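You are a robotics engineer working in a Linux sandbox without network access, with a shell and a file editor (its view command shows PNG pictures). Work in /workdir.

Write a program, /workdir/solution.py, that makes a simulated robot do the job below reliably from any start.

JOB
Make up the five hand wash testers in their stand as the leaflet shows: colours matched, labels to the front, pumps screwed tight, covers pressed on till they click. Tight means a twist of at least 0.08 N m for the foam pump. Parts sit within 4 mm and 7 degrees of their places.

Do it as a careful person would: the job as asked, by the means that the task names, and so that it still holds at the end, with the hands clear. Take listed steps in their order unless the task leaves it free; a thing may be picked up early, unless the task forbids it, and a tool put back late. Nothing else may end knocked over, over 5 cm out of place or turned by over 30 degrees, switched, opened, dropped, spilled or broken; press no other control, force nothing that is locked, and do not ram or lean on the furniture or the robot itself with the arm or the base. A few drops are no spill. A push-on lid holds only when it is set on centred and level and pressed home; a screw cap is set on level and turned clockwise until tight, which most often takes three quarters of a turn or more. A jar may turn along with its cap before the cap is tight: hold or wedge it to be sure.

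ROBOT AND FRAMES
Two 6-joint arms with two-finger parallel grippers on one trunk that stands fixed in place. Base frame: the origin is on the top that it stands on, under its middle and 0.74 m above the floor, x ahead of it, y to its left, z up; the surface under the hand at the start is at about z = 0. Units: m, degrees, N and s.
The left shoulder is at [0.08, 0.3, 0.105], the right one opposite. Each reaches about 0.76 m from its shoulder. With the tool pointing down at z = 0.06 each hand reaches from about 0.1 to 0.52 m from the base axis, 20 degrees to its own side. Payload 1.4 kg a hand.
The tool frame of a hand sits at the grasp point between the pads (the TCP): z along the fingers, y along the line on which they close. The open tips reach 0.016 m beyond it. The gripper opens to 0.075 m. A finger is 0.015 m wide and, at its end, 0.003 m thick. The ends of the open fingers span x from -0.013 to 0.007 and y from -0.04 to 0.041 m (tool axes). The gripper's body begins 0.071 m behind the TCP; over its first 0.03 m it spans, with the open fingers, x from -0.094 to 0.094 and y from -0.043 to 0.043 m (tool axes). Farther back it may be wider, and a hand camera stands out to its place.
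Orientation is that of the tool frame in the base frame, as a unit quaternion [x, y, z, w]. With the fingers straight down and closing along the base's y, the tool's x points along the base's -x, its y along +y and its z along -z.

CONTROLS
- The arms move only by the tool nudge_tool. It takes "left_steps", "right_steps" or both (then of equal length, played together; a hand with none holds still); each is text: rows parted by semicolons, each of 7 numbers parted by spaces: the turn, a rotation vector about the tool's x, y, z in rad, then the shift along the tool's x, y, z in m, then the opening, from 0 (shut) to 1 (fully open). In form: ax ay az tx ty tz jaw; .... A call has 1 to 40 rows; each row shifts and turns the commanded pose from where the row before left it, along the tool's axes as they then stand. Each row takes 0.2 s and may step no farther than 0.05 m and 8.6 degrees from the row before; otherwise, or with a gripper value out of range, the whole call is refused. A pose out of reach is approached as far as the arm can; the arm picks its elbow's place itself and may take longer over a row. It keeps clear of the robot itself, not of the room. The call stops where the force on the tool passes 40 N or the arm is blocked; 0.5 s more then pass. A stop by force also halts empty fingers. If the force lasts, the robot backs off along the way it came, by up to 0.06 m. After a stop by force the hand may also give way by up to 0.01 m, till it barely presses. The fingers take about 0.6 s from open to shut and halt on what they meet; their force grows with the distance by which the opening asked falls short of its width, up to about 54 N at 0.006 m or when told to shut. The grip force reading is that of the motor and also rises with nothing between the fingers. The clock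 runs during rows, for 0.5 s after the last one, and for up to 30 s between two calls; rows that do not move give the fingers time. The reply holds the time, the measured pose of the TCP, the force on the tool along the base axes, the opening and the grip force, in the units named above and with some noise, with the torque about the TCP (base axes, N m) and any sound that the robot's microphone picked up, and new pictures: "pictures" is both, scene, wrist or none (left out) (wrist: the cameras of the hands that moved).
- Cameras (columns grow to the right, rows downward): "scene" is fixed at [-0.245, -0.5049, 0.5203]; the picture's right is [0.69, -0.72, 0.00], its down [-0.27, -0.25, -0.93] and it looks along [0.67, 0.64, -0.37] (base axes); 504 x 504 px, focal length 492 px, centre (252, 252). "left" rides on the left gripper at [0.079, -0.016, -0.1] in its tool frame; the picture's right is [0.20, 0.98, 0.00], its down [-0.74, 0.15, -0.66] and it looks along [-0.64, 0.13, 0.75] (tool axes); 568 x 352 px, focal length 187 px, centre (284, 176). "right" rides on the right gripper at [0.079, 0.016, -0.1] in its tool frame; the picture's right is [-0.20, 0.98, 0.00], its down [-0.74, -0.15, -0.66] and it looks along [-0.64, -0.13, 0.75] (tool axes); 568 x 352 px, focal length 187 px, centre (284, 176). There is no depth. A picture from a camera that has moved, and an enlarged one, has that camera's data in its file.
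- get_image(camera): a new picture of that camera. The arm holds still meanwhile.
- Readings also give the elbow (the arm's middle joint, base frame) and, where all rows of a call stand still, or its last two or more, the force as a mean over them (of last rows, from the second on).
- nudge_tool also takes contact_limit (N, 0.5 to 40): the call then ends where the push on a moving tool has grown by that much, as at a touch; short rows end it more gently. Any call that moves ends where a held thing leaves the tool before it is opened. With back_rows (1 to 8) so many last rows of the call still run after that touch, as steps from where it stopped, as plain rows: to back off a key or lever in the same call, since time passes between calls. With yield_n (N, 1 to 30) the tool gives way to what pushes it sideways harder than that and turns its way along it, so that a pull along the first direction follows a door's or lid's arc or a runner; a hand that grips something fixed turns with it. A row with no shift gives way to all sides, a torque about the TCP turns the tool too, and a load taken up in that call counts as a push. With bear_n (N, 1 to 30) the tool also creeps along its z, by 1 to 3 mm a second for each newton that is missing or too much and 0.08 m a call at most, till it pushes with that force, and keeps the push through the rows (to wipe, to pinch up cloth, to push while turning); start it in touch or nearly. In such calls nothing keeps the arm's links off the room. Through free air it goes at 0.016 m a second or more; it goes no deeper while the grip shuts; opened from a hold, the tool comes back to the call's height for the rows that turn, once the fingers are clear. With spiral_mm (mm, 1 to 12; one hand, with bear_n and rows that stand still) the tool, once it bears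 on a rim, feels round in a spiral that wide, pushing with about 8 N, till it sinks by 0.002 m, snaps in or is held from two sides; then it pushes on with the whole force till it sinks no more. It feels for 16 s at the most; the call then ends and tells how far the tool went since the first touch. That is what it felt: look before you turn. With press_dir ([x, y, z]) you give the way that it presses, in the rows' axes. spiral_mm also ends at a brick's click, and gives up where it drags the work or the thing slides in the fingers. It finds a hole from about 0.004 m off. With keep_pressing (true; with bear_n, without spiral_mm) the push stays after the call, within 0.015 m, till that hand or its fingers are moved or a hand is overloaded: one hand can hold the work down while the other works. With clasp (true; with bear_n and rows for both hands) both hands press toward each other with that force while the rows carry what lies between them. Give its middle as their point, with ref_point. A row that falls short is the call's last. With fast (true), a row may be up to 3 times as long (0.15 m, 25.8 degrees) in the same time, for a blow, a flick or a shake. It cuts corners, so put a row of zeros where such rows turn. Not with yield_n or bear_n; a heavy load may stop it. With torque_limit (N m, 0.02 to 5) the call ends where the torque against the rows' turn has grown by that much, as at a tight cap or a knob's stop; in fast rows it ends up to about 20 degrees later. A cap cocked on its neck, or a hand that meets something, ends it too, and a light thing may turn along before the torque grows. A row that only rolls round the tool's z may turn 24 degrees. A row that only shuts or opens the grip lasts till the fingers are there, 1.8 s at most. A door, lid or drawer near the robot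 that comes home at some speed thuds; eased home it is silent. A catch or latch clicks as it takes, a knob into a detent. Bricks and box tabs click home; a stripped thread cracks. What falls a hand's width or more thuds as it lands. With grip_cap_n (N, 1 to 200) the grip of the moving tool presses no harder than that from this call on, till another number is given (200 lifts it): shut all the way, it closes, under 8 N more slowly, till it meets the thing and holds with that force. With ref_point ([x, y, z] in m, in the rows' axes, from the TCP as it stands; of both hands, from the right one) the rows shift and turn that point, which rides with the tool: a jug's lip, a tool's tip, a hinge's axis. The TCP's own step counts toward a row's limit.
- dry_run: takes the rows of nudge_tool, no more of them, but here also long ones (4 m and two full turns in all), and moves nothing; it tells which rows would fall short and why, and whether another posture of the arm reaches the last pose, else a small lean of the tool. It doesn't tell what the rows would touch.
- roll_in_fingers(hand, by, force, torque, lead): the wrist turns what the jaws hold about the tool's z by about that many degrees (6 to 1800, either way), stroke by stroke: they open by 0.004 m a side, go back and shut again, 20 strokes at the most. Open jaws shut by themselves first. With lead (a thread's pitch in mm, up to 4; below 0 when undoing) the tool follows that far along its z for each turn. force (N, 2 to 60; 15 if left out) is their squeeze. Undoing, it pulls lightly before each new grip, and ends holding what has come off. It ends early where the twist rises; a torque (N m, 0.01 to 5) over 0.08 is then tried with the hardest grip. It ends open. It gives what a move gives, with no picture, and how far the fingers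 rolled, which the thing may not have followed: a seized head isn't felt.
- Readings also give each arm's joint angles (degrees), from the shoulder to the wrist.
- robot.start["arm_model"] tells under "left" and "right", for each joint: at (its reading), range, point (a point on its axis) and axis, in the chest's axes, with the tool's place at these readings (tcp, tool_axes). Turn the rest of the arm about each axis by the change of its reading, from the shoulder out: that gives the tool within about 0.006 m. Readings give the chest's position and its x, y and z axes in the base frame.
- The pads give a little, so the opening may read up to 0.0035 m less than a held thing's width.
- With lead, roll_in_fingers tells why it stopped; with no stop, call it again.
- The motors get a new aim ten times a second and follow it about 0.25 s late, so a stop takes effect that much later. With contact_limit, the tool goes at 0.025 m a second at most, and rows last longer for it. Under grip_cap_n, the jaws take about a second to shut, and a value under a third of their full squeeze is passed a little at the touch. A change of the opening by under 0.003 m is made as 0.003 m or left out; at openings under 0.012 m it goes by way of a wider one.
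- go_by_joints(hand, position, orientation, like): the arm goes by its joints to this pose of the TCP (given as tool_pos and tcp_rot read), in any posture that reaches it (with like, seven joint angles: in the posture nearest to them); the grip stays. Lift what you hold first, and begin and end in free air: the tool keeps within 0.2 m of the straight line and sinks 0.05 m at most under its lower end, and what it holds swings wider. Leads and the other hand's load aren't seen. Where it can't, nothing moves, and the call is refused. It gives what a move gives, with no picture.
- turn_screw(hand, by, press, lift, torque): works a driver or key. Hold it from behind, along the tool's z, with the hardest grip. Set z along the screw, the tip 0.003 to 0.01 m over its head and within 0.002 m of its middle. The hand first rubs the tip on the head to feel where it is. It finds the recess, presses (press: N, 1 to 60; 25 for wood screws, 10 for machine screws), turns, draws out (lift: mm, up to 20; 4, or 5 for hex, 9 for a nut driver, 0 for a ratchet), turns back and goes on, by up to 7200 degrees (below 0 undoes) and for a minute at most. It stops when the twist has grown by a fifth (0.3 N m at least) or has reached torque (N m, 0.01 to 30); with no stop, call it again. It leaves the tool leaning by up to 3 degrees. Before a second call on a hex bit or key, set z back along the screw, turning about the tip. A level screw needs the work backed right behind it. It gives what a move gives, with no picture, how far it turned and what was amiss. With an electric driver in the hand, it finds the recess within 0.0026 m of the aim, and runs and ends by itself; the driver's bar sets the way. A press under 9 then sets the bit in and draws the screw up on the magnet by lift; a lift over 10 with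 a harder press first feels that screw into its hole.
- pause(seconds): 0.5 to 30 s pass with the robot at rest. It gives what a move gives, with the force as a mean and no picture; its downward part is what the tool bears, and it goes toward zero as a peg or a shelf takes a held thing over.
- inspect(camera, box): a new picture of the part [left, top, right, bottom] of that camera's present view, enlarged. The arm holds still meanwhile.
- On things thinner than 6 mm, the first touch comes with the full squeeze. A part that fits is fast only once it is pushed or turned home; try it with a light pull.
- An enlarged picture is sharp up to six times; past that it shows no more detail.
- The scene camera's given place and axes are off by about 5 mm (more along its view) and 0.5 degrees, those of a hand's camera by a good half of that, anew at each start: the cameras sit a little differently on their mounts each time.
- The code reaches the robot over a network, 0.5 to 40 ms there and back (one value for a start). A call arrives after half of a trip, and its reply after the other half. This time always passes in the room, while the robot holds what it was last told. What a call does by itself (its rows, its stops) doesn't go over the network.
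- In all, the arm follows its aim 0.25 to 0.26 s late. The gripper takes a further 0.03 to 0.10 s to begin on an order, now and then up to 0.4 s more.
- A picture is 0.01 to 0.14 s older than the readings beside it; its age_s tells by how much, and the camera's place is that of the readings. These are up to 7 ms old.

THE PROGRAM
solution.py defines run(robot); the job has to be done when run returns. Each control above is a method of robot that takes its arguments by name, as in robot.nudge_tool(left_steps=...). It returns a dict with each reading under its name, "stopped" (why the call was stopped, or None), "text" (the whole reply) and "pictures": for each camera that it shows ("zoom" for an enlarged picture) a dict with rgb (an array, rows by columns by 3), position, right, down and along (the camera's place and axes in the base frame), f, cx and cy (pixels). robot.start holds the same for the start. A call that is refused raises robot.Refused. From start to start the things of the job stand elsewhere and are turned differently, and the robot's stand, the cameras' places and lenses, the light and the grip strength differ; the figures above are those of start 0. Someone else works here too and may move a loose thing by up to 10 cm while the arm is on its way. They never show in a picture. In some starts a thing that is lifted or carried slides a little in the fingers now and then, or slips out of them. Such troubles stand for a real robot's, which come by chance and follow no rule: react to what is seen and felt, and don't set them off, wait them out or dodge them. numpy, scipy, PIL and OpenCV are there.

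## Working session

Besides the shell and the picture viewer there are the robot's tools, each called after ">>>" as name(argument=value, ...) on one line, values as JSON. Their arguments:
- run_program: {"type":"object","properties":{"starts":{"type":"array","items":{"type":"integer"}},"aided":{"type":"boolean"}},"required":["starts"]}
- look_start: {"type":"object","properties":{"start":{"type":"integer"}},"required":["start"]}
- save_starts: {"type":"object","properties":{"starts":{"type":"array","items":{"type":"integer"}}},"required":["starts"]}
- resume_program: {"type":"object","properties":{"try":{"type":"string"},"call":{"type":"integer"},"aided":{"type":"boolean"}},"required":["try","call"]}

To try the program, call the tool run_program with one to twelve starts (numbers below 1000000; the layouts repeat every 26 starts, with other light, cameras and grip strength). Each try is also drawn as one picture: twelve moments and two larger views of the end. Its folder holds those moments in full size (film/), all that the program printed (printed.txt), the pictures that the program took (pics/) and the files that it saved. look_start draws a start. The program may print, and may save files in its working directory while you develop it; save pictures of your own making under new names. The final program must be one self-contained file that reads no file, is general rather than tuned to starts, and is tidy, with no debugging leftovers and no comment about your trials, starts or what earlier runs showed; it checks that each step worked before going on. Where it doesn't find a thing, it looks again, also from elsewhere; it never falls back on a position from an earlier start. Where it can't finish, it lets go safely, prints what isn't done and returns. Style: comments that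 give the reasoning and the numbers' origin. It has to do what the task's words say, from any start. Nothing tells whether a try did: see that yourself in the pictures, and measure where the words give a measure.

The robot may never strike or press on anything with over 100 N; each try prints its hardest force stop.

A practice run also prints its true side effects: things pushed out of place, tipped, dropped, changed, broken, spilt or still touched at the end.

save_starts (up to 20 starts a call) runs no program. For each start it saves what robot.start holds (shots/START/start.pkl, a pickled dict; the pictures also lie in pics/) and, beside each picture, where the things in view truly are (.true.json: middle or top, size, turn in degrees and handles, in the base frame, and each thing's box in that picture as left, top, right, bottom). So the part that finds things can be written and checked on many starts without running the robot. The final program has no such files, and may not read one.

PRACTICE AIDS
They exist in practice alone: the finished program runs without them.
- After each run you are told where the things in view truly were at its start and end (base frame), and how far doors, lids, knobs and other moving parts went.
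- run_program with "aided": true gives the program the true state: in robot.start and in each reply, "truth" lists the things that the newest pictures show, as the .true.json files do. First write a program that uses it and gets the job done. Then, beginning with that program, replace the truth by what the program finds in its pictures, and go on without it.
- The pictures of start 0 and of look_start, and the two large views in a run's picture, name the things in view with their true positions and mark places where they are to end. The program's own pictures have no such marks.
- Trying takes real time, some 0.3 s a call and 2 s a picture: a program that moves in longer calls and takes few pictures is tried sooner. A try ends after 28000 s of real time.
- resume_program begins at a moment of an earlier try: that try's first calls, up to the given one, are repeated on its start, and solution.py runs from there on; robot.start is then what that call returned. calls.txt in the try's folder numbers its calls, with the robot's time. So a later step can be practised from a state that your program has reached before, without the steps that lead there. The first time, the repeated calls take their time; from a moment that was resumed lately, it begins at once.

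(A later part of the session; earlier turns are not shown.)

```bash
cd /workdir && cat src/10_geom.py src/20_shapes.py
```

```text
import copy
import itertools
import math
from collections import namedtuple
from operator import itemgetter

import cv2
import numpy as np
from scipy.linalg import block_diag
from scipy.spatial import ConvexHull
from scipy.spatial.distance import cdist

MM = 0.001
DEG = math.pi / 180
UP = np.array([0.0, 0.0, 1.0])
FIRST = itemgetter(0)


class Trouble(Exception):
    """A step did not work out; the text says what was seen or felt."""


# ---------------------------------------------------------------- poses

def rot(vector):
    return cv2.Rodrigues(np.asarray(vector, float))[0]


def rotvec(R):
    """The rotation vector of R; the sine form keeps very small turns exact."""
    v = np.array([R[2, 1] - R[1, 2], R[0, 2] - R[2, 0], R[1, 0] - R[0, 1]]) / 2
    s, c = np.linalg.norm(v), (np.trace(R) - 1) / 2
    if c < -0.9:
        return cv2.Rodrigues(np.ascontiguousarray(R))[0].ravel()
    return v * (math.atan2(s, c) / s) if s > 1e-9 else v


def from_quaternion(xyzw):
    sine = size(xyzw[:3])
    return rot(np.multiply(xyzw[:3], 2 * math.atan2(sine, xyzw[3]) / max(sine, 1e-9)))


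def to_quaternion(R):
    vector = rotvec(R)
    return np.r_[vector * np.sinc(size(vector) / (2 * math.pi)) / 2, math.cos(size(vector) / 2)]


def pose(p=(0, 0, 0), R=None):
    T = np.eye(4)
    T[:3, 3] = p
    if R is not None:
        T[:3, :3] = R
    return T


def standing(x, y, z=0.0, yaw=0.0):
    return pose((x, y, z), rot(UP * yaw))


def inverse(T):
    return pose(-T[:3, :3].T @ T[:3, 3], T[:3, :3].T)


def place(T, points):
    return np.asarray(points) @ T[:3, :3].T + T[:3, 3]


def carried(frames, balls):
    """Balls (x, y, z, radius) given in each of an array of frames, in the base frame."""
    centres = balls[..., :3] @ frames[:, :3, :3].transpose(0, 2, 1) + frames[:, None, :3, 3]
    return np.concatenate([centres, np.broadcast_to(balls[..., 3:], centres.shape[:2] + (1,))], 2)


def shifted(T, by):
    """A pose, or an array of poses, moved along the base axes."""
    result = np.array(T)
    result[..., :3, 3] += by
    return result


def backed(T, by):
    """A tool pose, or an array of them, drawn back along its fingers."""
    return T @ pose((0, 0, -by))


def twisted(T, twist):
    """T after a shift (first three) and a turn (last three) along its own axes."""
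    return T @ pose(twist[:3], rot(twist[3:]))


def gap(A, B):
    """Shift and turn, along the base axes, that lead from A to B."""
    return np.r_[B[:3, 3] - A[:3, 3], rotvec(B[:3, :3] @ A[:3, :3].T)]


def moved(T, step):
    """T after a shift and turn along the base axes: undoes gap()."""
    return pose(T[:3, 3] + step[:3], rot(step[3:]) @ T[:3, :3])


def own_axes(T):
    """Maps a small motion along T's own axes to (shift at the base origin, turn)."""
    R, M = T[:3, :3], np.zeros((6, 6))
    M[:3, :3] = M[3:, 3:] = R
    M[:3, 3:] = np.cross(T[:3, 3], R.T).T
    return M


def yaw_of(T):
    return math.atan2(T[1, 0], T[0, 0])


def lean_of(T):
    return math.acos(np.clip(T[2, 2], -1, 1))


def wrap(angle):
    return (angle + math.pi) % (2 * math.pi) - math.pi


def unit(v):
    return v / np.linalg.norm(v)


def size(v):
    return float(np.linalg.norm(v))
# ---------------------------------------------------------------- shapes
# Sizes in mm, measured in enlarged pictures. Each thing's frame is at the middle of its foot.

def ring(z, half_x, half_y=None, corner=None, n=8):
    """Points round a rounded rectangle, or a circle if only a radius is given."""
    half_y = half_x if half_y is None else half_y
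    corner = half_x if corner is None else corner
    a = (np.arange(4 * n) + 0.5) * math.pi / (2 * n)
    c, s = np.cos(a), np.sin(a)
    x = np.sign(c) * (half_x - corner) + corner * c
    y = np.sign(s) * (half_y - corner) + corner * s
    return np.c_[x, y, np.full(4 * n, z)] * MM


class Solid:
    """A convex piece. Its corners give its outline, its faces tell what it hides.

    `look` names what its edge is told by: "own" paint, "wood", "white", "dark", or None for no edge.
    """

    def __init__(self, look, corners, coarse=None, rounding=0.0):
        self.look, self.corners, self.rounding = look, corners, rounding
        self.coarse = corners if coarse is None else coarse
        faces = ConvexHull(self.coarse).equations
        self.faces = faces[np.unique(np.round(faces, 4), axis=0, return_index=True)[1]]
        self.centre, self.half = (corners.max(0) + corners.min(0)) / 2, np.ptp(corners, axis=0) / 2

    def hides(self, eye, points, margin):
        """Which lines of sight meet the piece, grown by margin: before their points, and at all."""
        normals = self.faces[:, :3]
        at_eye = normals @ eye + self.faces[:, 3] - margin
        rate = (points - eye) @ normals.T
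        cross = -at_eye / np.where(np.abs(rate) < 1e-12, 1e-12, rate)
        enter = np.where(rate < 0, cross, 0).max(1)
        leave = np.where(rate >= 0, cross, np.inf).min(1)
        return (enter < leave) & (enter < 1), enter < leave

    def distance(self, points):
        """Signed distance from the upright, round-cornered box that encloses the piece."""
        x, y, z = (np.abs(points - self.centre) - self.half).T
        x, y = x + self.rounding, y + self.rounding
        side = np.hypot(np.maximum(x, 0), np.maximum(y, 0)) + np.minimum(np.maximum(x, y), 0) - self.rounding
        return np.hypot(np.maximum(side, 0), np.maximum(z, 0)) + np.minimum(np.maximum(side, z), 0)


def turned(look, *rings, at=(0, 0, 0)):
    fine, coarse = (np.vstack([ring(*r, n=n) for r in rings]) + np.multiply(at, MM) for n in (8, 3))
    return Solid(look, fine, coarse, max(r[-1] for r in rings if r[1] == max(w[1] for w in rings)) * MM)


def block(look, x, y, z):
    return Solid(look, np.array([(a, b, c) for a in x for b in y for c in z]) * MM)


class Shape:
    """Convex pieces, and the rims of holes, which look darker inside."""

    def __init__(self, solids, rims=()):
        self.solids, self.rims = solids, rims
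        self.corners = np.vstack([s.coarse for s in solids])
        self.low, self.high = self.corners.min(0), self.corners.max(0)
        self.outposts = np.pad(self.corners, ((0, 0), (0, 1)))    # the corners as balls without size
        self.middle = (self.low + self.high) / 2
        self.painted = [s for s in solids if s.look in ("own", "wood")]
        self.radius = np.linalg.norm(self.corners - self.middle, axis=1).max()

    def distance(self, points):
        return np.min([solid.distance(points) for solid in self.solids], 0)


# The leaflet's order of the pockets, from the left for someone who faces the tags. The tags are on
# the stand's -y face, and a bottle's label is on its own -y face.
COLOURS = ("pink", "yellow", "green", "blue", "orange")
POCKET_PITCH, STAND_TOP = 76 * MM, 34 * MM
POCKET_X = dict(zip(COLOURS, np.arange(-2, 3) * POCKET_PITCH))
STAND = Shape([block("wood", (-195, 195), (-34.8, 34.8), (0, 34))],
              [np.array([(x + a * 23.8 * MM, b * 16.8 * MM, STAND_TOP) for a, b in ((1, 1), (-1, 1), (-1, -1), (1, -1))])
               for x in POCKET_X.values()])
RACK = Shape([block("wood", (-125, 125), (-40, 40), (0, 6)), block("wood", (-125, 125), (-22, 22), (6, 72))])
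RACK_PITCH = 50 * MM
BOTTLE = Shape([turned("own", (0, 20.7, 13.6, 2.6), (2, 22.8, 15.7, 3.6), (70.5, 22.8, 15.7, 3.6),
                       (72.7, 20.8, 13.7, 2.6), (74, 11.5)),
                turned("own", (72, 11.5), (85.5, 11.5), (86.5, 10.8))], [ring(86.5, 8.4)])
# From the tip up: tube, chamber, collar, the tier that takes the cover, stem and head.
PUMP = Shape([turned("white", (0, 2), (42, 2)), turned("white", (40, 2), (46, 6), (57.5, 6)),
              turned("own", (57.5, 16.2), (58.5, 16.7), (72.3, 16.7), (73.3, 16)),
              turned("own", (72.3, 13.3), (80.6, 13.3), (82.1, 12.1)),
              turned(None, (82.1, 5), (90.6, 5)), turned("white", (90.6, 9), (100.6, 9), (101.6, 8))])
COVER = Shape([turned("own", (0, 15.5), (33.5, 15.5), (34.2, 14.8))])
COVER_TOP = UP * COVER.high[2]

# The hand, in the tool frame. A finger's pad lies in y = 0: rows of z, its back edge's x, its thickness.
FINGER = np.array([(14.5, -6.1, 1.75), (-14, -27.5, 7.1), (-37, -43.3, 16.9), (-57, -90, 23), (-74, -90, 25)])
FINGER_FRONT = 7.0
HAND = Shape([block(None, (-95, 7), (-48, 48), (-110, -70)), turned(None, (-175, 30), (-94, 30), at=(-44, 0, 0))])
LENS = Shape([block(None, (-16, 16), (-16, 16), (-30, 2))])
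FULL_OPENING = 0.075


def finger_shape(side):
    cuts = [[(x, side * y, z) for x, y in ((FINGER_FRONT, 0), (FINGER_FRONT, thick), (back, 0), (back, 1.75))]
            for z, back, thick in FINGER]
    return Shape([Solid(look, np.array(a + b) * MM) for look, a, b in zip(("dark", "dark", None, None), cuts, cuts[1:])])


def shut_hand():
    """Balls that fill the shut hand: x, y, z, radius, and the side to which each goes as the hand opens.

    The last one is the camera's, counted from its lens.
    """
    balls = []
    for z, count in ((13.5, 2), (7, 3), (0, 3), (-8, 3), (-17, 4), (-28, 4), (-42, 4), (-60, 5)):
        back, thick = (np.interp(-z, -FINGER[:, 0], column) for column in FINGER[:, 1:].T)
        radius = max(thick / 2, 2.0)
        balls += [(x, side * thick / 2, z, radius, side) for side in (1, -1)
                  for x in np.linspace(back + radius, FINGER_FRONT - radius, count)]
    balls += [(x, y, -86, 17, 0) for x in (-82, -56, -30, -6) for y in (-32, 0, 32)]
    balls += [(-44, 0, -120, 34, 0), (-44, 0, -160, 38, 0), (20, 0, -120, 14, 0), (55, 0, -118, 18, 0), (9, 0, -12, 23, 0)]
    return np.array(balls) * (MM, MM, MM, MM, 1)


def hand_balls(openings):
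    """The hand's balls (x, y, z, radius) for each of the openings."""
    balls = np.tile(SHUT_HAND[:, :4], (len(openings), 1, 1))
    balls[..., 1] += np.outer(openings, SHUT_HAND[:, 4]) / 2
    return balls


SHUT_HAND = shut_hand()
DOWN = np.diag([-1.0, 1.0, -1.0])
PAD = np.array([0.0, 0.0, 8 * MM])    # the spot between the pads that goes onto a thing's axis
TIP_CORNERS = np.array([(-5.0, 0.0, 16.0), (7.0, 0.0, 16.0)]) * MM    # of the shut fingers' end


def tool_pose(p, heading, tilt):
    """A pose whose fingers point down, tilted about the closing line toward the heading."""
    return pose(p, rot(UP * heading) @ rot((0, -tilt, 0)) @ DOWN)


def yaws(frame, step_deg, span_deg=360):
    """A frame turned about the upright through the base origin, in even steps."""
    return np.array([standing(0, 0, 0, a * DEG) @ frame for a in range(0, span_deg, step_deg)])


class Kind:
    """What bottles, pumps and covers each have in common (mm, degrees, N).

    holds: where the pads may close on it, the usual place first: height, heading, width, and a cost for a
    poor hold. A round thing has one heading and may be spun to any. rests: the ways in which it stands
    or lies, the proper one first: the usual hold's height then, and the turn. seat: its final height over its
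    base's foot. gates: the heights over the seat at which it is checked on the way in, each with the sideways
    error allowed there, which is small just above a tight fit, and with the height over which it must have
    been caught on a rim.
    """

    def __init__(self, name, shape, holds, squeeze, rests, seat, gates):
        self.name, self.shape, self.squeeze = name, shape, squeeze
        self.grip, self.seat, self.gates = UP * holds[0][0] * MM, seat * MM, np.multiply(gates, MM)
        self.rests = [pose(UP * height * MM, rot(np.multiply(turn, DEG))) @ pose(-self.grip) for height, *turn in rests]
        self.round = not any(hold[1] for hold in holds)
        self.spins = yaws(np.eye(4), 15 if self.round else 360)
        height, heading, width, cost, tilt = np.array([(*hold, tilt) for hold in holds for tilt in range(-140, 141, 10)]).T
        grasps = backed(np.array([tool_pose(UP * z * MM, a * DEG, b * DEG) for z, a, b in zip(height, heading, tilt)]), PAD[2])
        # On a thin place the fingers must not meet a thicker one.
        balls = carried(grasps, hand_balls((width + 4) * MM)[:, :-1])
        free = np.array([(shape.distance(each[:, :3]) > each[:, 3]).all() for each in balls])
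        self.grasps, self.widths, self.costs = grasps[free], width[free] * MM, cost[free]


# The usual holds leave the fingertips clear of the stand, the rack's top and the pump's collar. A bottle in a
# tight corner is taken by its neck, which allows any heading, or near its foot if it has fallen over. A pump
# that lies too near something for a finger to pass its collar is taken by its head or its tube. It lies on the
# collar's upper edge and on its head, with the tube 16 degrees up.
BOTTLES = Kind("bottle", BOTTLE,
               holds=[(height, heading, 45.6 if heading % 180 else 31.7, cost)
                      for height, cost in ((52, 0), (22, 3)) for heading in range(0, 360, 90)]
               + [(84.5, heading, 22, 3.5) for heading in range(0, 360, 30)],
               squeeze=20, rests=[(52, 0, 0, 0), (16, 90, 0, 0), (23, 0, 90, 0)],
               seat=8, gates=[(33, 1, 60), (14, 4, 22), (0, 4, 9)])
PUMPS = Kind("pump", PUMP, holds=[(69.5, 0, 33.4, 0), (96.5, 0, 19, 5), (15, 0, 4, 3), (28, 0, 4, 3)],
             squeeze=15, rests=[(83.5, 0, 0, 0), (16.8, 0, 106, 0)],
             seat=16.5, gates=[(77, 2.5, 100), (17, 1, 22), (10, 5, 15)])
THREAD = 6 * MM    # how far a pump sinks from where its thread takes, in about two turns
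# A pump whose collar has caught on the neck's rim stands 11 mm high and leans by 9.5 degrees, about its chamber.
COCKED = yaws(pose(UP * 57 * MM, rot((0, 9.5 * DEG, 0))) @ pose(-UP * 46 * MM), 60)
COVERS = Kind("cover", COVER, holds=[(20, 0, 31, 0)],
              squeeze=8, rests=[(20, 0, 0, 0), (15.5, 0, 90, 0)],
              seat=74.4, gates=[(33, 1.3, 60), (13, 1, 19), (1, 4, 6)])
```

```bash
cd /workdir && cat src/30_picture.py src/40_chain.py src/50_belief.py
```

```text
# ---------------------------------------------------------------- pictures

# Hue (degrees) and saturation of each paint and of the wood, with the grey top made neutral.
PAINT = {"pink": (-30, 0, 0.27, 0.85), "yellow": (41, 55, 0.62, 1.2), "green": (105, 152, 0.38, 1.2),
         "blue": (207, 234, 0.52, 1.2), "orange": (3, 23.3, 0.5, 1.2), "wood": (22, 41, 0.30, 0.86)}


def hue_and_saturation(rgb):
    hsv = cv2.cvtColor(np.ascontiguousarray(rgb, np.float32), cv2.COLOR_RGB2HSV)
    # Gloss makes orange paler and a little redder. The slant in the hue keeps it apart from the wood.
    hue = (hsv[..., 0] + 60) % 360 - 60 + 7 * (0.9 - hsv[..., 1])
    # Grain makes near-black pixels look colourful, so their saturation is faded out.
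    return hue, hsv[..., 1] * np.clip((hsv[..., 2] - 6) / 10, 0, 1)


def paint_share(hue, saturation, look):
    """0 to 1: how well each pixel matches a paint."""
    low, high, pale, deep = PAINT[look]
    by_hue = np.minimum(hue - low, high - hue) / 4 + 0.5
    by_saturation = np.minimum(saturation - pale, deep - saturation) / 0.1 + 0.5
    return np.clip(by_hue, 0, 1) * np.clip(by_saturation, 0, 1)


def grey_balance(rgb):
    """The colour cast, from the nearly grey pixels: top and walls fill most of a whole picture."""
    pixels = rgb[::3, ::3].reshape(-1, 3).astype(np.float32)
    top = pixels.max(1)
    grey = pixels[(top > 45) & (top < 245) & (top - pixels.min(1) < 0.3 * top)]
    return np.median(grey / grey.mean(1, keepdims=True), 0)


class Picture:
    """A picture with its lens. `frame` is where its `camera` is now believed to have been, and `screens`
    are the robot's own parts and the surroundings, which may be in the way."""

    def __init__(self, data, balance):
        self.camera, self.f = None, data["f"]
        self.centre = np.array([data["cx"], data["cy"]]) - 0.5
        self.rgb = cv2.GaussianBlur(data["rgb"].astype(np.float32) / balance, (0, 0), 0.7)
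        self.extent = np.array(self.rgb.shape[1::-1])
        axes = rot(rotvec(np.array([data["right"], data["down"], data["along"]], float).T))
        self.frame = pose(data["position"], axes)
        self.unsure, self.shares, self.screens = 0.0, {}, []

    def follow_camera(self, n):
        """Takes the camera's newest place, unless it has moved on; tells how the filter moves the picture."""
        if self.unsure:
            return np.zeros((6, n))
        self.frame = self.camera.frame
        return self.camera.motion(n)

    def still(self):
        """A copy that no longer follows or corrects its camera, and is trusted to a millimetre."""
        picture = copy.copy(self)
        picture.unsure = 1 * MM
        picture.screens = [Thing(screen.shape, screen.frame) for screen in self.screens]
        return picture

    def share(self, look):
        if not self.shares:
            hue, saturation = hue_and_saturation(self.rgb)
            self.shares.update({name: paint_share(hue, saturation, name) for name in PAINT})
        return self.shares[look]

    def project(self, points):
        """Pixels and depths of points given in the base frame."""
        local = (points - self.frame[:3, 3]) @ self.frame[:3, :3]
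        depth = local[..., 2]
        return local[..., :2] / np.maximum(depth, 1e-3)[..., None] * self.f + self.centre, depth

    def shows(self, pixels, depth, border=0):
        return (depth > 0.015) & (pixels >= border).all(-1) & (pixels <= self.extent - 1 - border).all(-1)

    def sees(self, points, things=()):
        """Which of the points are in the picture, and behind neither a screen nor one of the things."""
        return self.shows(*self.project(points)) & ~hidden(self.frame[:3, 3], points, [*things, *self.screens])

    def sample(self, pixels):
        pixels = pixels.astype(np.float32)
        return cv2.remap(self.rgb, pixels[..., 0], pixels[..., 1], cv2.INTER_LINEAR, borderMode=cv2.BORDER_REPLICATE)

    def find_edges(self, pixels, normals, look, reach):
        """How far along each outward normal the true edge lies (px), and how clear it is (0 to 1)."""
        band = 4
        steps = np.arange(-reach - band, reach + band + 1)
        lines = pixels[:, None] + steps[:, None] * normals[:, None]
        side = (normals[:, ::-1] * (1, -1))[:, None]
        profile = sum(self.sample(lines + k * side) for k in (-1, 0, 1)) / 3
        if look in PAINT:
            level = paint_share(*hue_and_saturation(profile), look)
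        else:
            level = np.log(profile.mean(2) + 6) * (-1.6 if look == "dark" else 2.5)
        sums = np.cumsum(np.pad(level, ((0, 0), (1, 0))), 1)
        at = np.arange(band, len(steps) - band)
        contrast = ((sums[:, at] - sums[:, at - band]) - (sums[:, at + band + 1] - sums[:, at + 1])) / band
        if look == "white":
            contrast = np.abs(contrast)
        # Of several edges the nearer one is likelier.
        nearness = 1 - 0.5 * (steps[at] / (reach + 1)) ** 2
        best = at[np.argmax(np.tanh(contrast) * nearness, 1)]
        rows = np.arange(len(pixels))
        clear = np.clip(contrast[rows, best - band], 0, 1)
        # A paint's share flips off-centre in a blurred edge; the steepest colour change does not.
        slope = np.zeros(level.shape)
        slope[:, 1:-1] = np.linalg.norm(profile[:, 2:] - profile[:, :-2], axis=2)
        near = best[:, None] + np.arange(-2, 3)
        peak = near[rows, np.argmax(slope[rows[:, None], near], 1)]
        a, b, c = (slope[rows, peak + k] for k in (-1, 0, 1))
        fraction = np.clip((a - c) / np.minimum(2 * (a - 2 * b + c), -1e-6), -0.5, 0.5)
        inside = self.shows(lines[rows, peak], np.ones(len(rows)), border=band)
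        return steps[peak] + fraction, clear * inside


def along_loop(picture, loop, spacing):
    """Evenly spread points on a closed line in space, with their normals out of it in the picture."""
    eye, axis = picture.frame[:3, 3], picture.frame[:3, 2]
    # Only what lies 20 mm or more before the camera counts.
    a, b = loop, np.roll(loop, -1, 0)
    da, db = (a - eye) @ axis, (b - eye) @ axis
    front = np.maximum(da, db) > 0.02
    cut = a + (b - a) * ((0.02 - da) / np.where(da == db, 1, db - da))[:, None]
    a, b = np.where(da[:, None] < 0.02, cut, a), np.where(db[:, None] < 0.02, cut, b)
    (pa, da), (pb, db) = picture.project(a), picture.project(b)
    length = np.linalg.norm(pb - pa, axis=1) * front
    ends = np.cumsum(length)
    marks = np.arange(spacing / 2, ends[-1], max(spacing, ends[-1] / 4000))
    k = np.searchsorted(ends, marks)
    share = 1 - (ends[k] - marks) / length[k]
    share = share * da[k] / (share * da[k] + (1 - share) * db[k])
    points = a[k] + share[:, None] * (b[k] - a[k])
    normals = ((pb - pa)[k] / length[k, None])[:, ::-1] * (1, -1)
    # Which way round the loop runs is judged in space, as part of it may lie behind the camera.
    if np.cross(loop - eye, np.roll(loop, -1, 0) - eye).sum(0) @ (loop.mean(0) - eye) < 0:
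        normals = -normals
    return points, normals


def outline_loop(eye, corners):
    """The corners of a convex piece that make its outline as seen from eye, in order."""
    rays = corners - eye
    rays /= np.linalg.norm(rays, axis=1, keepdims=True)
    axis = unit(rays.mean(0))
    u = unit(np.cross(axis, (0.6, 0.64, 0.48)))
    flat = np.c_[rays @ u, rays @ np.cross(axis, u)] / np.maximum(rays @ axis, 0.02)[:, None]
    return corners[cv2.convexHull(flat.astype(np.float32) * 1000, returnPoints=False).ravel()]


def outline(picture, thing, others, spacing=5):
    """Visible edge points of a thing: a list of (look, points, normals), one for each piece."""
    eye, T = picture.frame[:3, 3], thing.frame
    loops = [(s.look, s, outline_loop(eye, place(T, s.corners))) for s in thing.shape.solids if s.look]
    if (eye - T[:3, 3]) @ T[:3, 2] > thing.shape.high[2]:
        loops += [("dark", None, place(T, rim)) for rim in thing.shape.rims]
    found = []
    for look, solid, loop in loops:
        points, normals = along_loop(picture, loop, spacing)
        keep = picture.shows(*picture.project(points), border=3)
        points, normals = points[keep], normals[keep]
        if not len(points):
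            continue
        look = thing.colour if look == "own" else look
        keep = np.ones(len(points), bool)
        if solid is not None:
            own_eye, own_points = place(inverse(T), eye), place(inverse(T), points)
            for other in thing.shape.solids:
                if other is not solid:
                    before, in_line = other.hides(own_eye, own_points, 0.3 * MM)
                    keep &= ~(in_line if other.look == solid.look else before)
        keep &= ~hidden(eye, points, [o for o in others if o is not thing], look)
        if keep.any():
            found.append((look, points[keep], normals[keep]))
    return found


def hidden(eye, points, things, paint=None):
    """Which points lie behind one of the things, or nearly. A paint's edge is also lost before that paint."""
    result, blur = np.zeros(len(points), bool), 1.5 * MM
    rays = points - eye
    rays /= np.linalg.norm(rays, axis=1, keepdims=True)
    for thing in things:
        to_middle = place(thing.frame, thing.shape.middle) - eye
        near = to_middle @ to_middle - np.maximum(rays @ to_middle, 0) ** 2 < (thing.shape.radius + blur) ** 2
        if near.any():
            back = inverse(thing.frame)
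            own_eye, own_points = place(back, eye), place(back, points[near])
            for solid in thing.shape.solids:
                before, in_line = solid.hides(own_eye, own_points, blur)
                result[near] |= in_line if solid.look == "own" and thing.colour == paint else before
    return result
# ---------------------------------------------------------------- kinematics

REAL_JOINTS = [0, 1, 3, 4, 5, 6]    # the third of the seven readings is a dummy


def turns(axis, angles):
    """Rotation matrices about one axis for an array of angles."""
    K = np.cross(np.eye(3), axis)
    a = np.asarray(angles)[..., None, None]
    return np.eye(3) + np.sin(a) * K + (1 - np.cos(a)) * (K @ K)


def spin(R, v):
    return (R @ np.asarray(v)[..., None])[..., 0]


def angle_about(axis, a, b):
    """The turn about axis that brings a in line with b."""
    return np.arctan2(np.cross(a, b) @ axis, (a * b).sum(-1) - (a @ axis) * (b @ axis))


class Chain:
    """One arm's geometry as the robot describes it. All methods take whole arrays of poses."""

    def __init__(self, model, chest):
        self.at = np.radians(model["at"])[REAL_JOINTS]
        self.low, self.high = np.radians(model["range"])[REAL_JOINTS].T
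        self.points = np.array(model["point"])[REAL_JOINTS] + chest
        self.axes = np.array([unit(a) for a in np.array(model["axis"])[REAL_JOINTS]])
        self.home = pose(np.add(model["tcp"], chest), rot(rotvec(np.array(model["tool_axes"]).T)))
        # The last two axes cross in the plane of the arm, which allows a solution in closed form.
        self.wrist = self.points[5] + self.axes[5] * ((self.points[4] - self.points[5]) @ self.axes[5])
        # A straight elbow and a wrist turned square to the arm lose a freedom: keep well short of both.
        straight = self.at[2] - angle_about(self.axes[1], *np.diff(self.points[1:4], axis=0))
        self.low[2] = straight + 15 * DEG
        self.low[4] += 12 * DEG
        self.high[4] -= 12 * DEG

    def links(self, q):
        """How each link has moved from where the model shows it."""
        T = np.zeros(q.shape + (4, 4))
        for i in range(6):
            R = turns(self.axes[i], q[..., i] - self.at[i])
            T[..., i, :3, :3], T[..., i, :3, 3], T[..., i, 3, 3] = R, self.points[i] - R @ self.points[i], 1
            if i:
                T[..., i, :, :] = T[..., i - 1, :, :] @ T[..., i, :, :]
        return T

    def forward(self, q):
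        return self.links(q)[..., 5, :, :] @ self.home

    def screws(self, q, about=np.zeros(3)):
        """Shift of the point `about` and turn of the hand for a unit turn of each joint (6 by 6)."""
        T = self.links(q)
        axes = spin(T[:, :3, :3], self.axes)
        points = spin(T[:, :3, :3], self.points) + T[:, :3, 3]
        return np.vstack([np.cross(axes, about - points).T, axes.T])

    def solve(self, T):
        """Joint angles, elbow up, for tool poses; not a number where a pose is too far off."""
        (p1, p2, p3, p4, _, _), (a1, a2, _, _, a5, a6) = self.points, self.axes
        D = T @ inverse(self.home)
        wrist = D[..., :3, :3] @ self.wrist + D[..., :3, 3]
        t1 = angle_about(a1, self.wrist - p1, wrist - p1)
        back = turns(a1, -t1)
        R = back @ D[..., :3, :3]
        side, across = a2 @ a6, a2 @ np.cross(a5, a6)
        t5 = (np.arcsin(np.clip((R @ a6) @ a2, -1, 1)) - math.asin(side)) * np.sign(across)
        R5 = turns(a5, t5)
        pitch = angle_about(a2, R5 @ a6, R @ a6)
        t6 = angle_about(a6, a2 @ R, a2 @ R5)
        reach = spin(back, wrist - p1) + p1 - turns(a2, pitch) @ (self.wrist - p4) - p2
        upper, fore = p3 - p2, p4 - p3
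        bend = ((reach ** 2).sum(-1) - upper @ upper - fore @ fore) / (2 * size(upper) * size(fore))
        t3 = np.arccos(np.where(np.abs(bend) < 1, bend, np.nan)) - angle_about(a2, upper, fore)
        t2 = angle_about(a2, upper + turns(a2, t3) @ fore, reach)
        return self.at + np.stack([t1, t2, t3, wrap(pitch - t2 - t3), t5, t6], -1)

    def room(self, q):
        """How far the tightest joint is from its end; below 0 where there is no solution."""
        return np.nan_to_num(np.minimum(q - self.low, self.high - q).min(-1), nan=-1.0)
# ---------------------------------------------------------------- what is believed

class Thing:
    """Something with a place. It rides on its parent: a hand, the stand, a bottle or nothing.

    `askew` tells that it does not rest flat on the top, so that its height and lean are not known beforehand.
    """

    def __init__(self, shape, state=None, parent=None, colour=None, name=None):
        self.shape, self.state, self.parent, self.colour, self.name = shape, state, parent, colour, name
        self.slot, self.found, self.askew = None, False, False

    @property
    def frame(self):
        return self.state if self.parent is None else self.parent.frame @ self.state

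    def adjust(self, state, step):
        self.state = twisted(state, step)

    def motion(self, n):
        """How it moves (shift at the base origin, turn) with each of the filter's n numbers."""
        M = np.zeros((6, n)) if self.parent is None else self.parent.motion(n)
        if self.slot is not None:
            M[:, self.slot] = own_axes(self.frame)
        return M


class Part(Thing):
    """A bottle, pump or cover, which is to end at `seat` in the frame of `base`.

    `facing` sums up the signs that a bottle's label is on its -y face. `shunned` lists the arms and hand
    poses with which a step on it went wrong.
    """

    def __init__(self, kind, colour, base):
        super().__init__(kind.shape, np.eye(4), colour=colour, name=f"{colour} {kind.name}")
        self.kind, self.base, self.facing = kind, base, 0.0
        self.seat = pose((POCKET_X[colour] * (kind is BOTTLES), 0, kind.seat))
        self.origin, self.fast, self.sought = None, False, False
        self.moves, self.fastenings, self.shunned = 0, 0, []

    @property
    def goal(self):
        return self.base.frame @ self.seat

    @property
    def placed(self):
        """Whether it is on its base; a bottle also has to be right down, with its label to the front."""
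        seated = self.state[0, 0] > 0.9 and self.state[2, 3] < self.kind.seat + 4 * MM
        return self.found and self.parent is self.base and (seated or self.kind is not BOTTLES)

    @property
    def upright(self):
        return lean_of(self.frame) < 25 * DEG


class Belief:
    """One Kalman filter over all that is known only roughly: cameras, joints and things.

    The readings are degrees off and the pockets leave under a millimetre, so every picture is used to
    correct the arm that took it as well as the things that it shows.
    """

    def __init__(self):
        self.P, self.members = np.zeros((0, 0)), []

    def admit(self, member, sigmas):
        member.slot = slice(len(self.P), len(self.P) + len(sigmas))
        self.P = block_diag(self.P, np.diag(np.square(sigmas)))
        self.members.append(member)
        return member

    def put(self, thing, frame, parent=None):
        """Starts a thing afresh at a place; doubt() then says how well that is known."""
        thing.parent, thing.state = parent, frame if parent is None else inverse(parent.frame) @ frame
        self.P[thing.slot, :] = self.P[:, thing.slot] = 0

    def attach(self, thing, parent):
        """Lets a thing ride on another parent from now on, and keeps all that is known of its place."""
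        n, frame = len(self.P), thing.frame
        F = np.eye(n)
        F[thing.slot] = np.linalg.solve(own_axes(frame), thing.motion(n) - (parent.motion(n) if parent else 0))
        self.P = F @ self.P @ F.T
        thing.parent, thing.state = parent, inverse(parent.frame) @ frame if parent else frame

    def doubt(self, thing, shift_mm, turn_deg, axes=None):
        """Adds doubt along and about the axes of the frame `axes`; by default upright ones at its middle."""
        T = thing.frame
        axes = pose(place(T, thing.shape.middle)) if axes is None else axes
        sigmas = np.r_[np.multiply(shift_mm, MM), np.multiply(turn_deg, DEG)]
        M = np.linalg.solve(own_axes(T), own_axes(axes)) * sigmas
        self.P[thing.slot, thing.slot] += M @ M.T

    def save(self):
        return self.P.copy(), [(m, m.state, getattr(m, "parent", None)) for m in self.members]

    def restore(self, saved):
        self.P = saved[0].copy()
        for member, state, parent in saved[1]:
            member.parent = parent
            member.adjust(state, np.zeros(member.slot.stop - member.slot.start))

    def fit(self, pictures, things, blockers, start=None):
        """Moves the belief until the things' outlines lie on the pictures' edges.

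        `start` is a first guess at the correction. Returns for each thing how many outline points
        should show, and at how many of them an edge was found.
        """
        n, before = len(self.P), [m.state for m in self.members]
        total, first_reach, dropped, P = np.zeros(n) if start is None else start, {}, set(), self.P
        for narrowing in (1, 0.45, 0.2, 0) if start is None else (0.45, 0.3, 0.2, 0):
            for member, state in zip(self.members, before):
                member.adjust(state, total[member.slot])
            groups = []
            for picture in pictures:
                lens = picture.follow_camera(n)
                for thing in things:
                    group = Edges(picture, thing, blockers, thing.motion(n) - lens)
                    if len(group.pull):
                        key = (picture, thing)
                        group.search(max(3, round(narrowing * first_reach.setdefault(key, group.spread(self.P)))))
                        group.used = key not in dropped
                        groups.append(group)
            step = np.zeros(n)
            for patience in (3, 1.5, 1, 1):
                A, b = np.zeros((n, n)), np.zeros(n)
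                for group in groups:
                    if group.used:
                        weighted = group.pull.T * group.weights(step, patience)
                        A += group.motion.T @ (weighted @ group.pull) @ group.motion
                        b += group.motion.T @ (weighted @ group.offset)
                P = np.linalg.solve(np.eye(n) + self.P @ A, self.P)
                step = P @ (b + A @ total) - total
            total = total + step
            # What still finds few edges is elsewhere or hidden, and must not pull at the rest.
            if narrowing < 0.3:
                met = {p: np.concatenate([[1]] + [g.matched(step) for g in groups if g.picture is p]).mean() for p in pictures}
                dropped = {(g.picture, g.thing) for g in groups if g.matched(step).mean() < 0.3 or met[g.picture] < 0.25}
        for member, state in zip(self.members, before):
            member.adjust(state, total[member.slot])
        self.P = (P + P.T) / 2
        for picture in pictures:
            picture.follow_camera(n)
        support = {thing: np.zeros(2) for thing in things}
        for group in groups:
            support[group.thing] += len(group.pull), group.matched(step).sum()
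        return support


class Edges:
    """One thing's outline in one picture, and the edges found near it."""

    def __init__(self, picture, thing, blockers, motion):
        self.picture, self.thing, self.motion = picture, thing, motion
        self.pieces = outline(picture, thing, blockers + picture.screens)
        points = np.vstack([np.zeros((0, 3))] + [piece[1] for piece in self.pieces])
        normals = np.vstack([np.zeros((0, 2))] + [piece[2] for piece in self.pieces])
        pixels, depth = picture.project(points)
        along = np.c_[normals * picture.f, -((pixels - picture.centre) * normals).sum(1)] / depth[:, None]
        along = along @ picture.frame[:3, :3].T
        self.pull = np.c_[along, np.cross(points, along)]
        # Edges are found to 0.35 px and the shapes are good to 0.2 mm.
        self.noise = np.hypot(0.35, (0.2 * MM + picture.unsure) * picture.f / depth)

    def spread(self, P):
        """How far from the outline (px) its edges may lie, by what is not yet known."""
        variance = ((self.pull @ (self.motion @ P @ self.motion.T)) * self.pull).sum(1)
        return min(2.5 * math.sqrt(np.percentile(variance + self.noise ** 2, 75)) + 2, 40)

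    def search(self, reach):
        found = [self.picture.find_edges(self.picture.project(points)[0], normals, look, reach)
                 for look, points, normals in self.pieces]
        self.reach = reach
        self.offset, clear = (np.concatenate(column) for column in zip(*found))
        self.clear = clear > 0.35

    def misfit(self, step):
        return np.abs(self.offset - self.pull @ (self.motion @ step))

    def weights(self, step, patience):
        scale = patience * np.maximum(1.5 * self.noise, self.reach / 6)
        # Neighbouring points err alike, so a whole outline counts as some 25 measurements.
        return self.clear / (1 + (self.misfit(step) / scale) ** 2) ** 2 / self.noise ** 2 * min(1, 25 / len(self.noise))

    def matched(self, step):
        return self.clear & (self.misfit(step) < 2.5 * self.noise)
```

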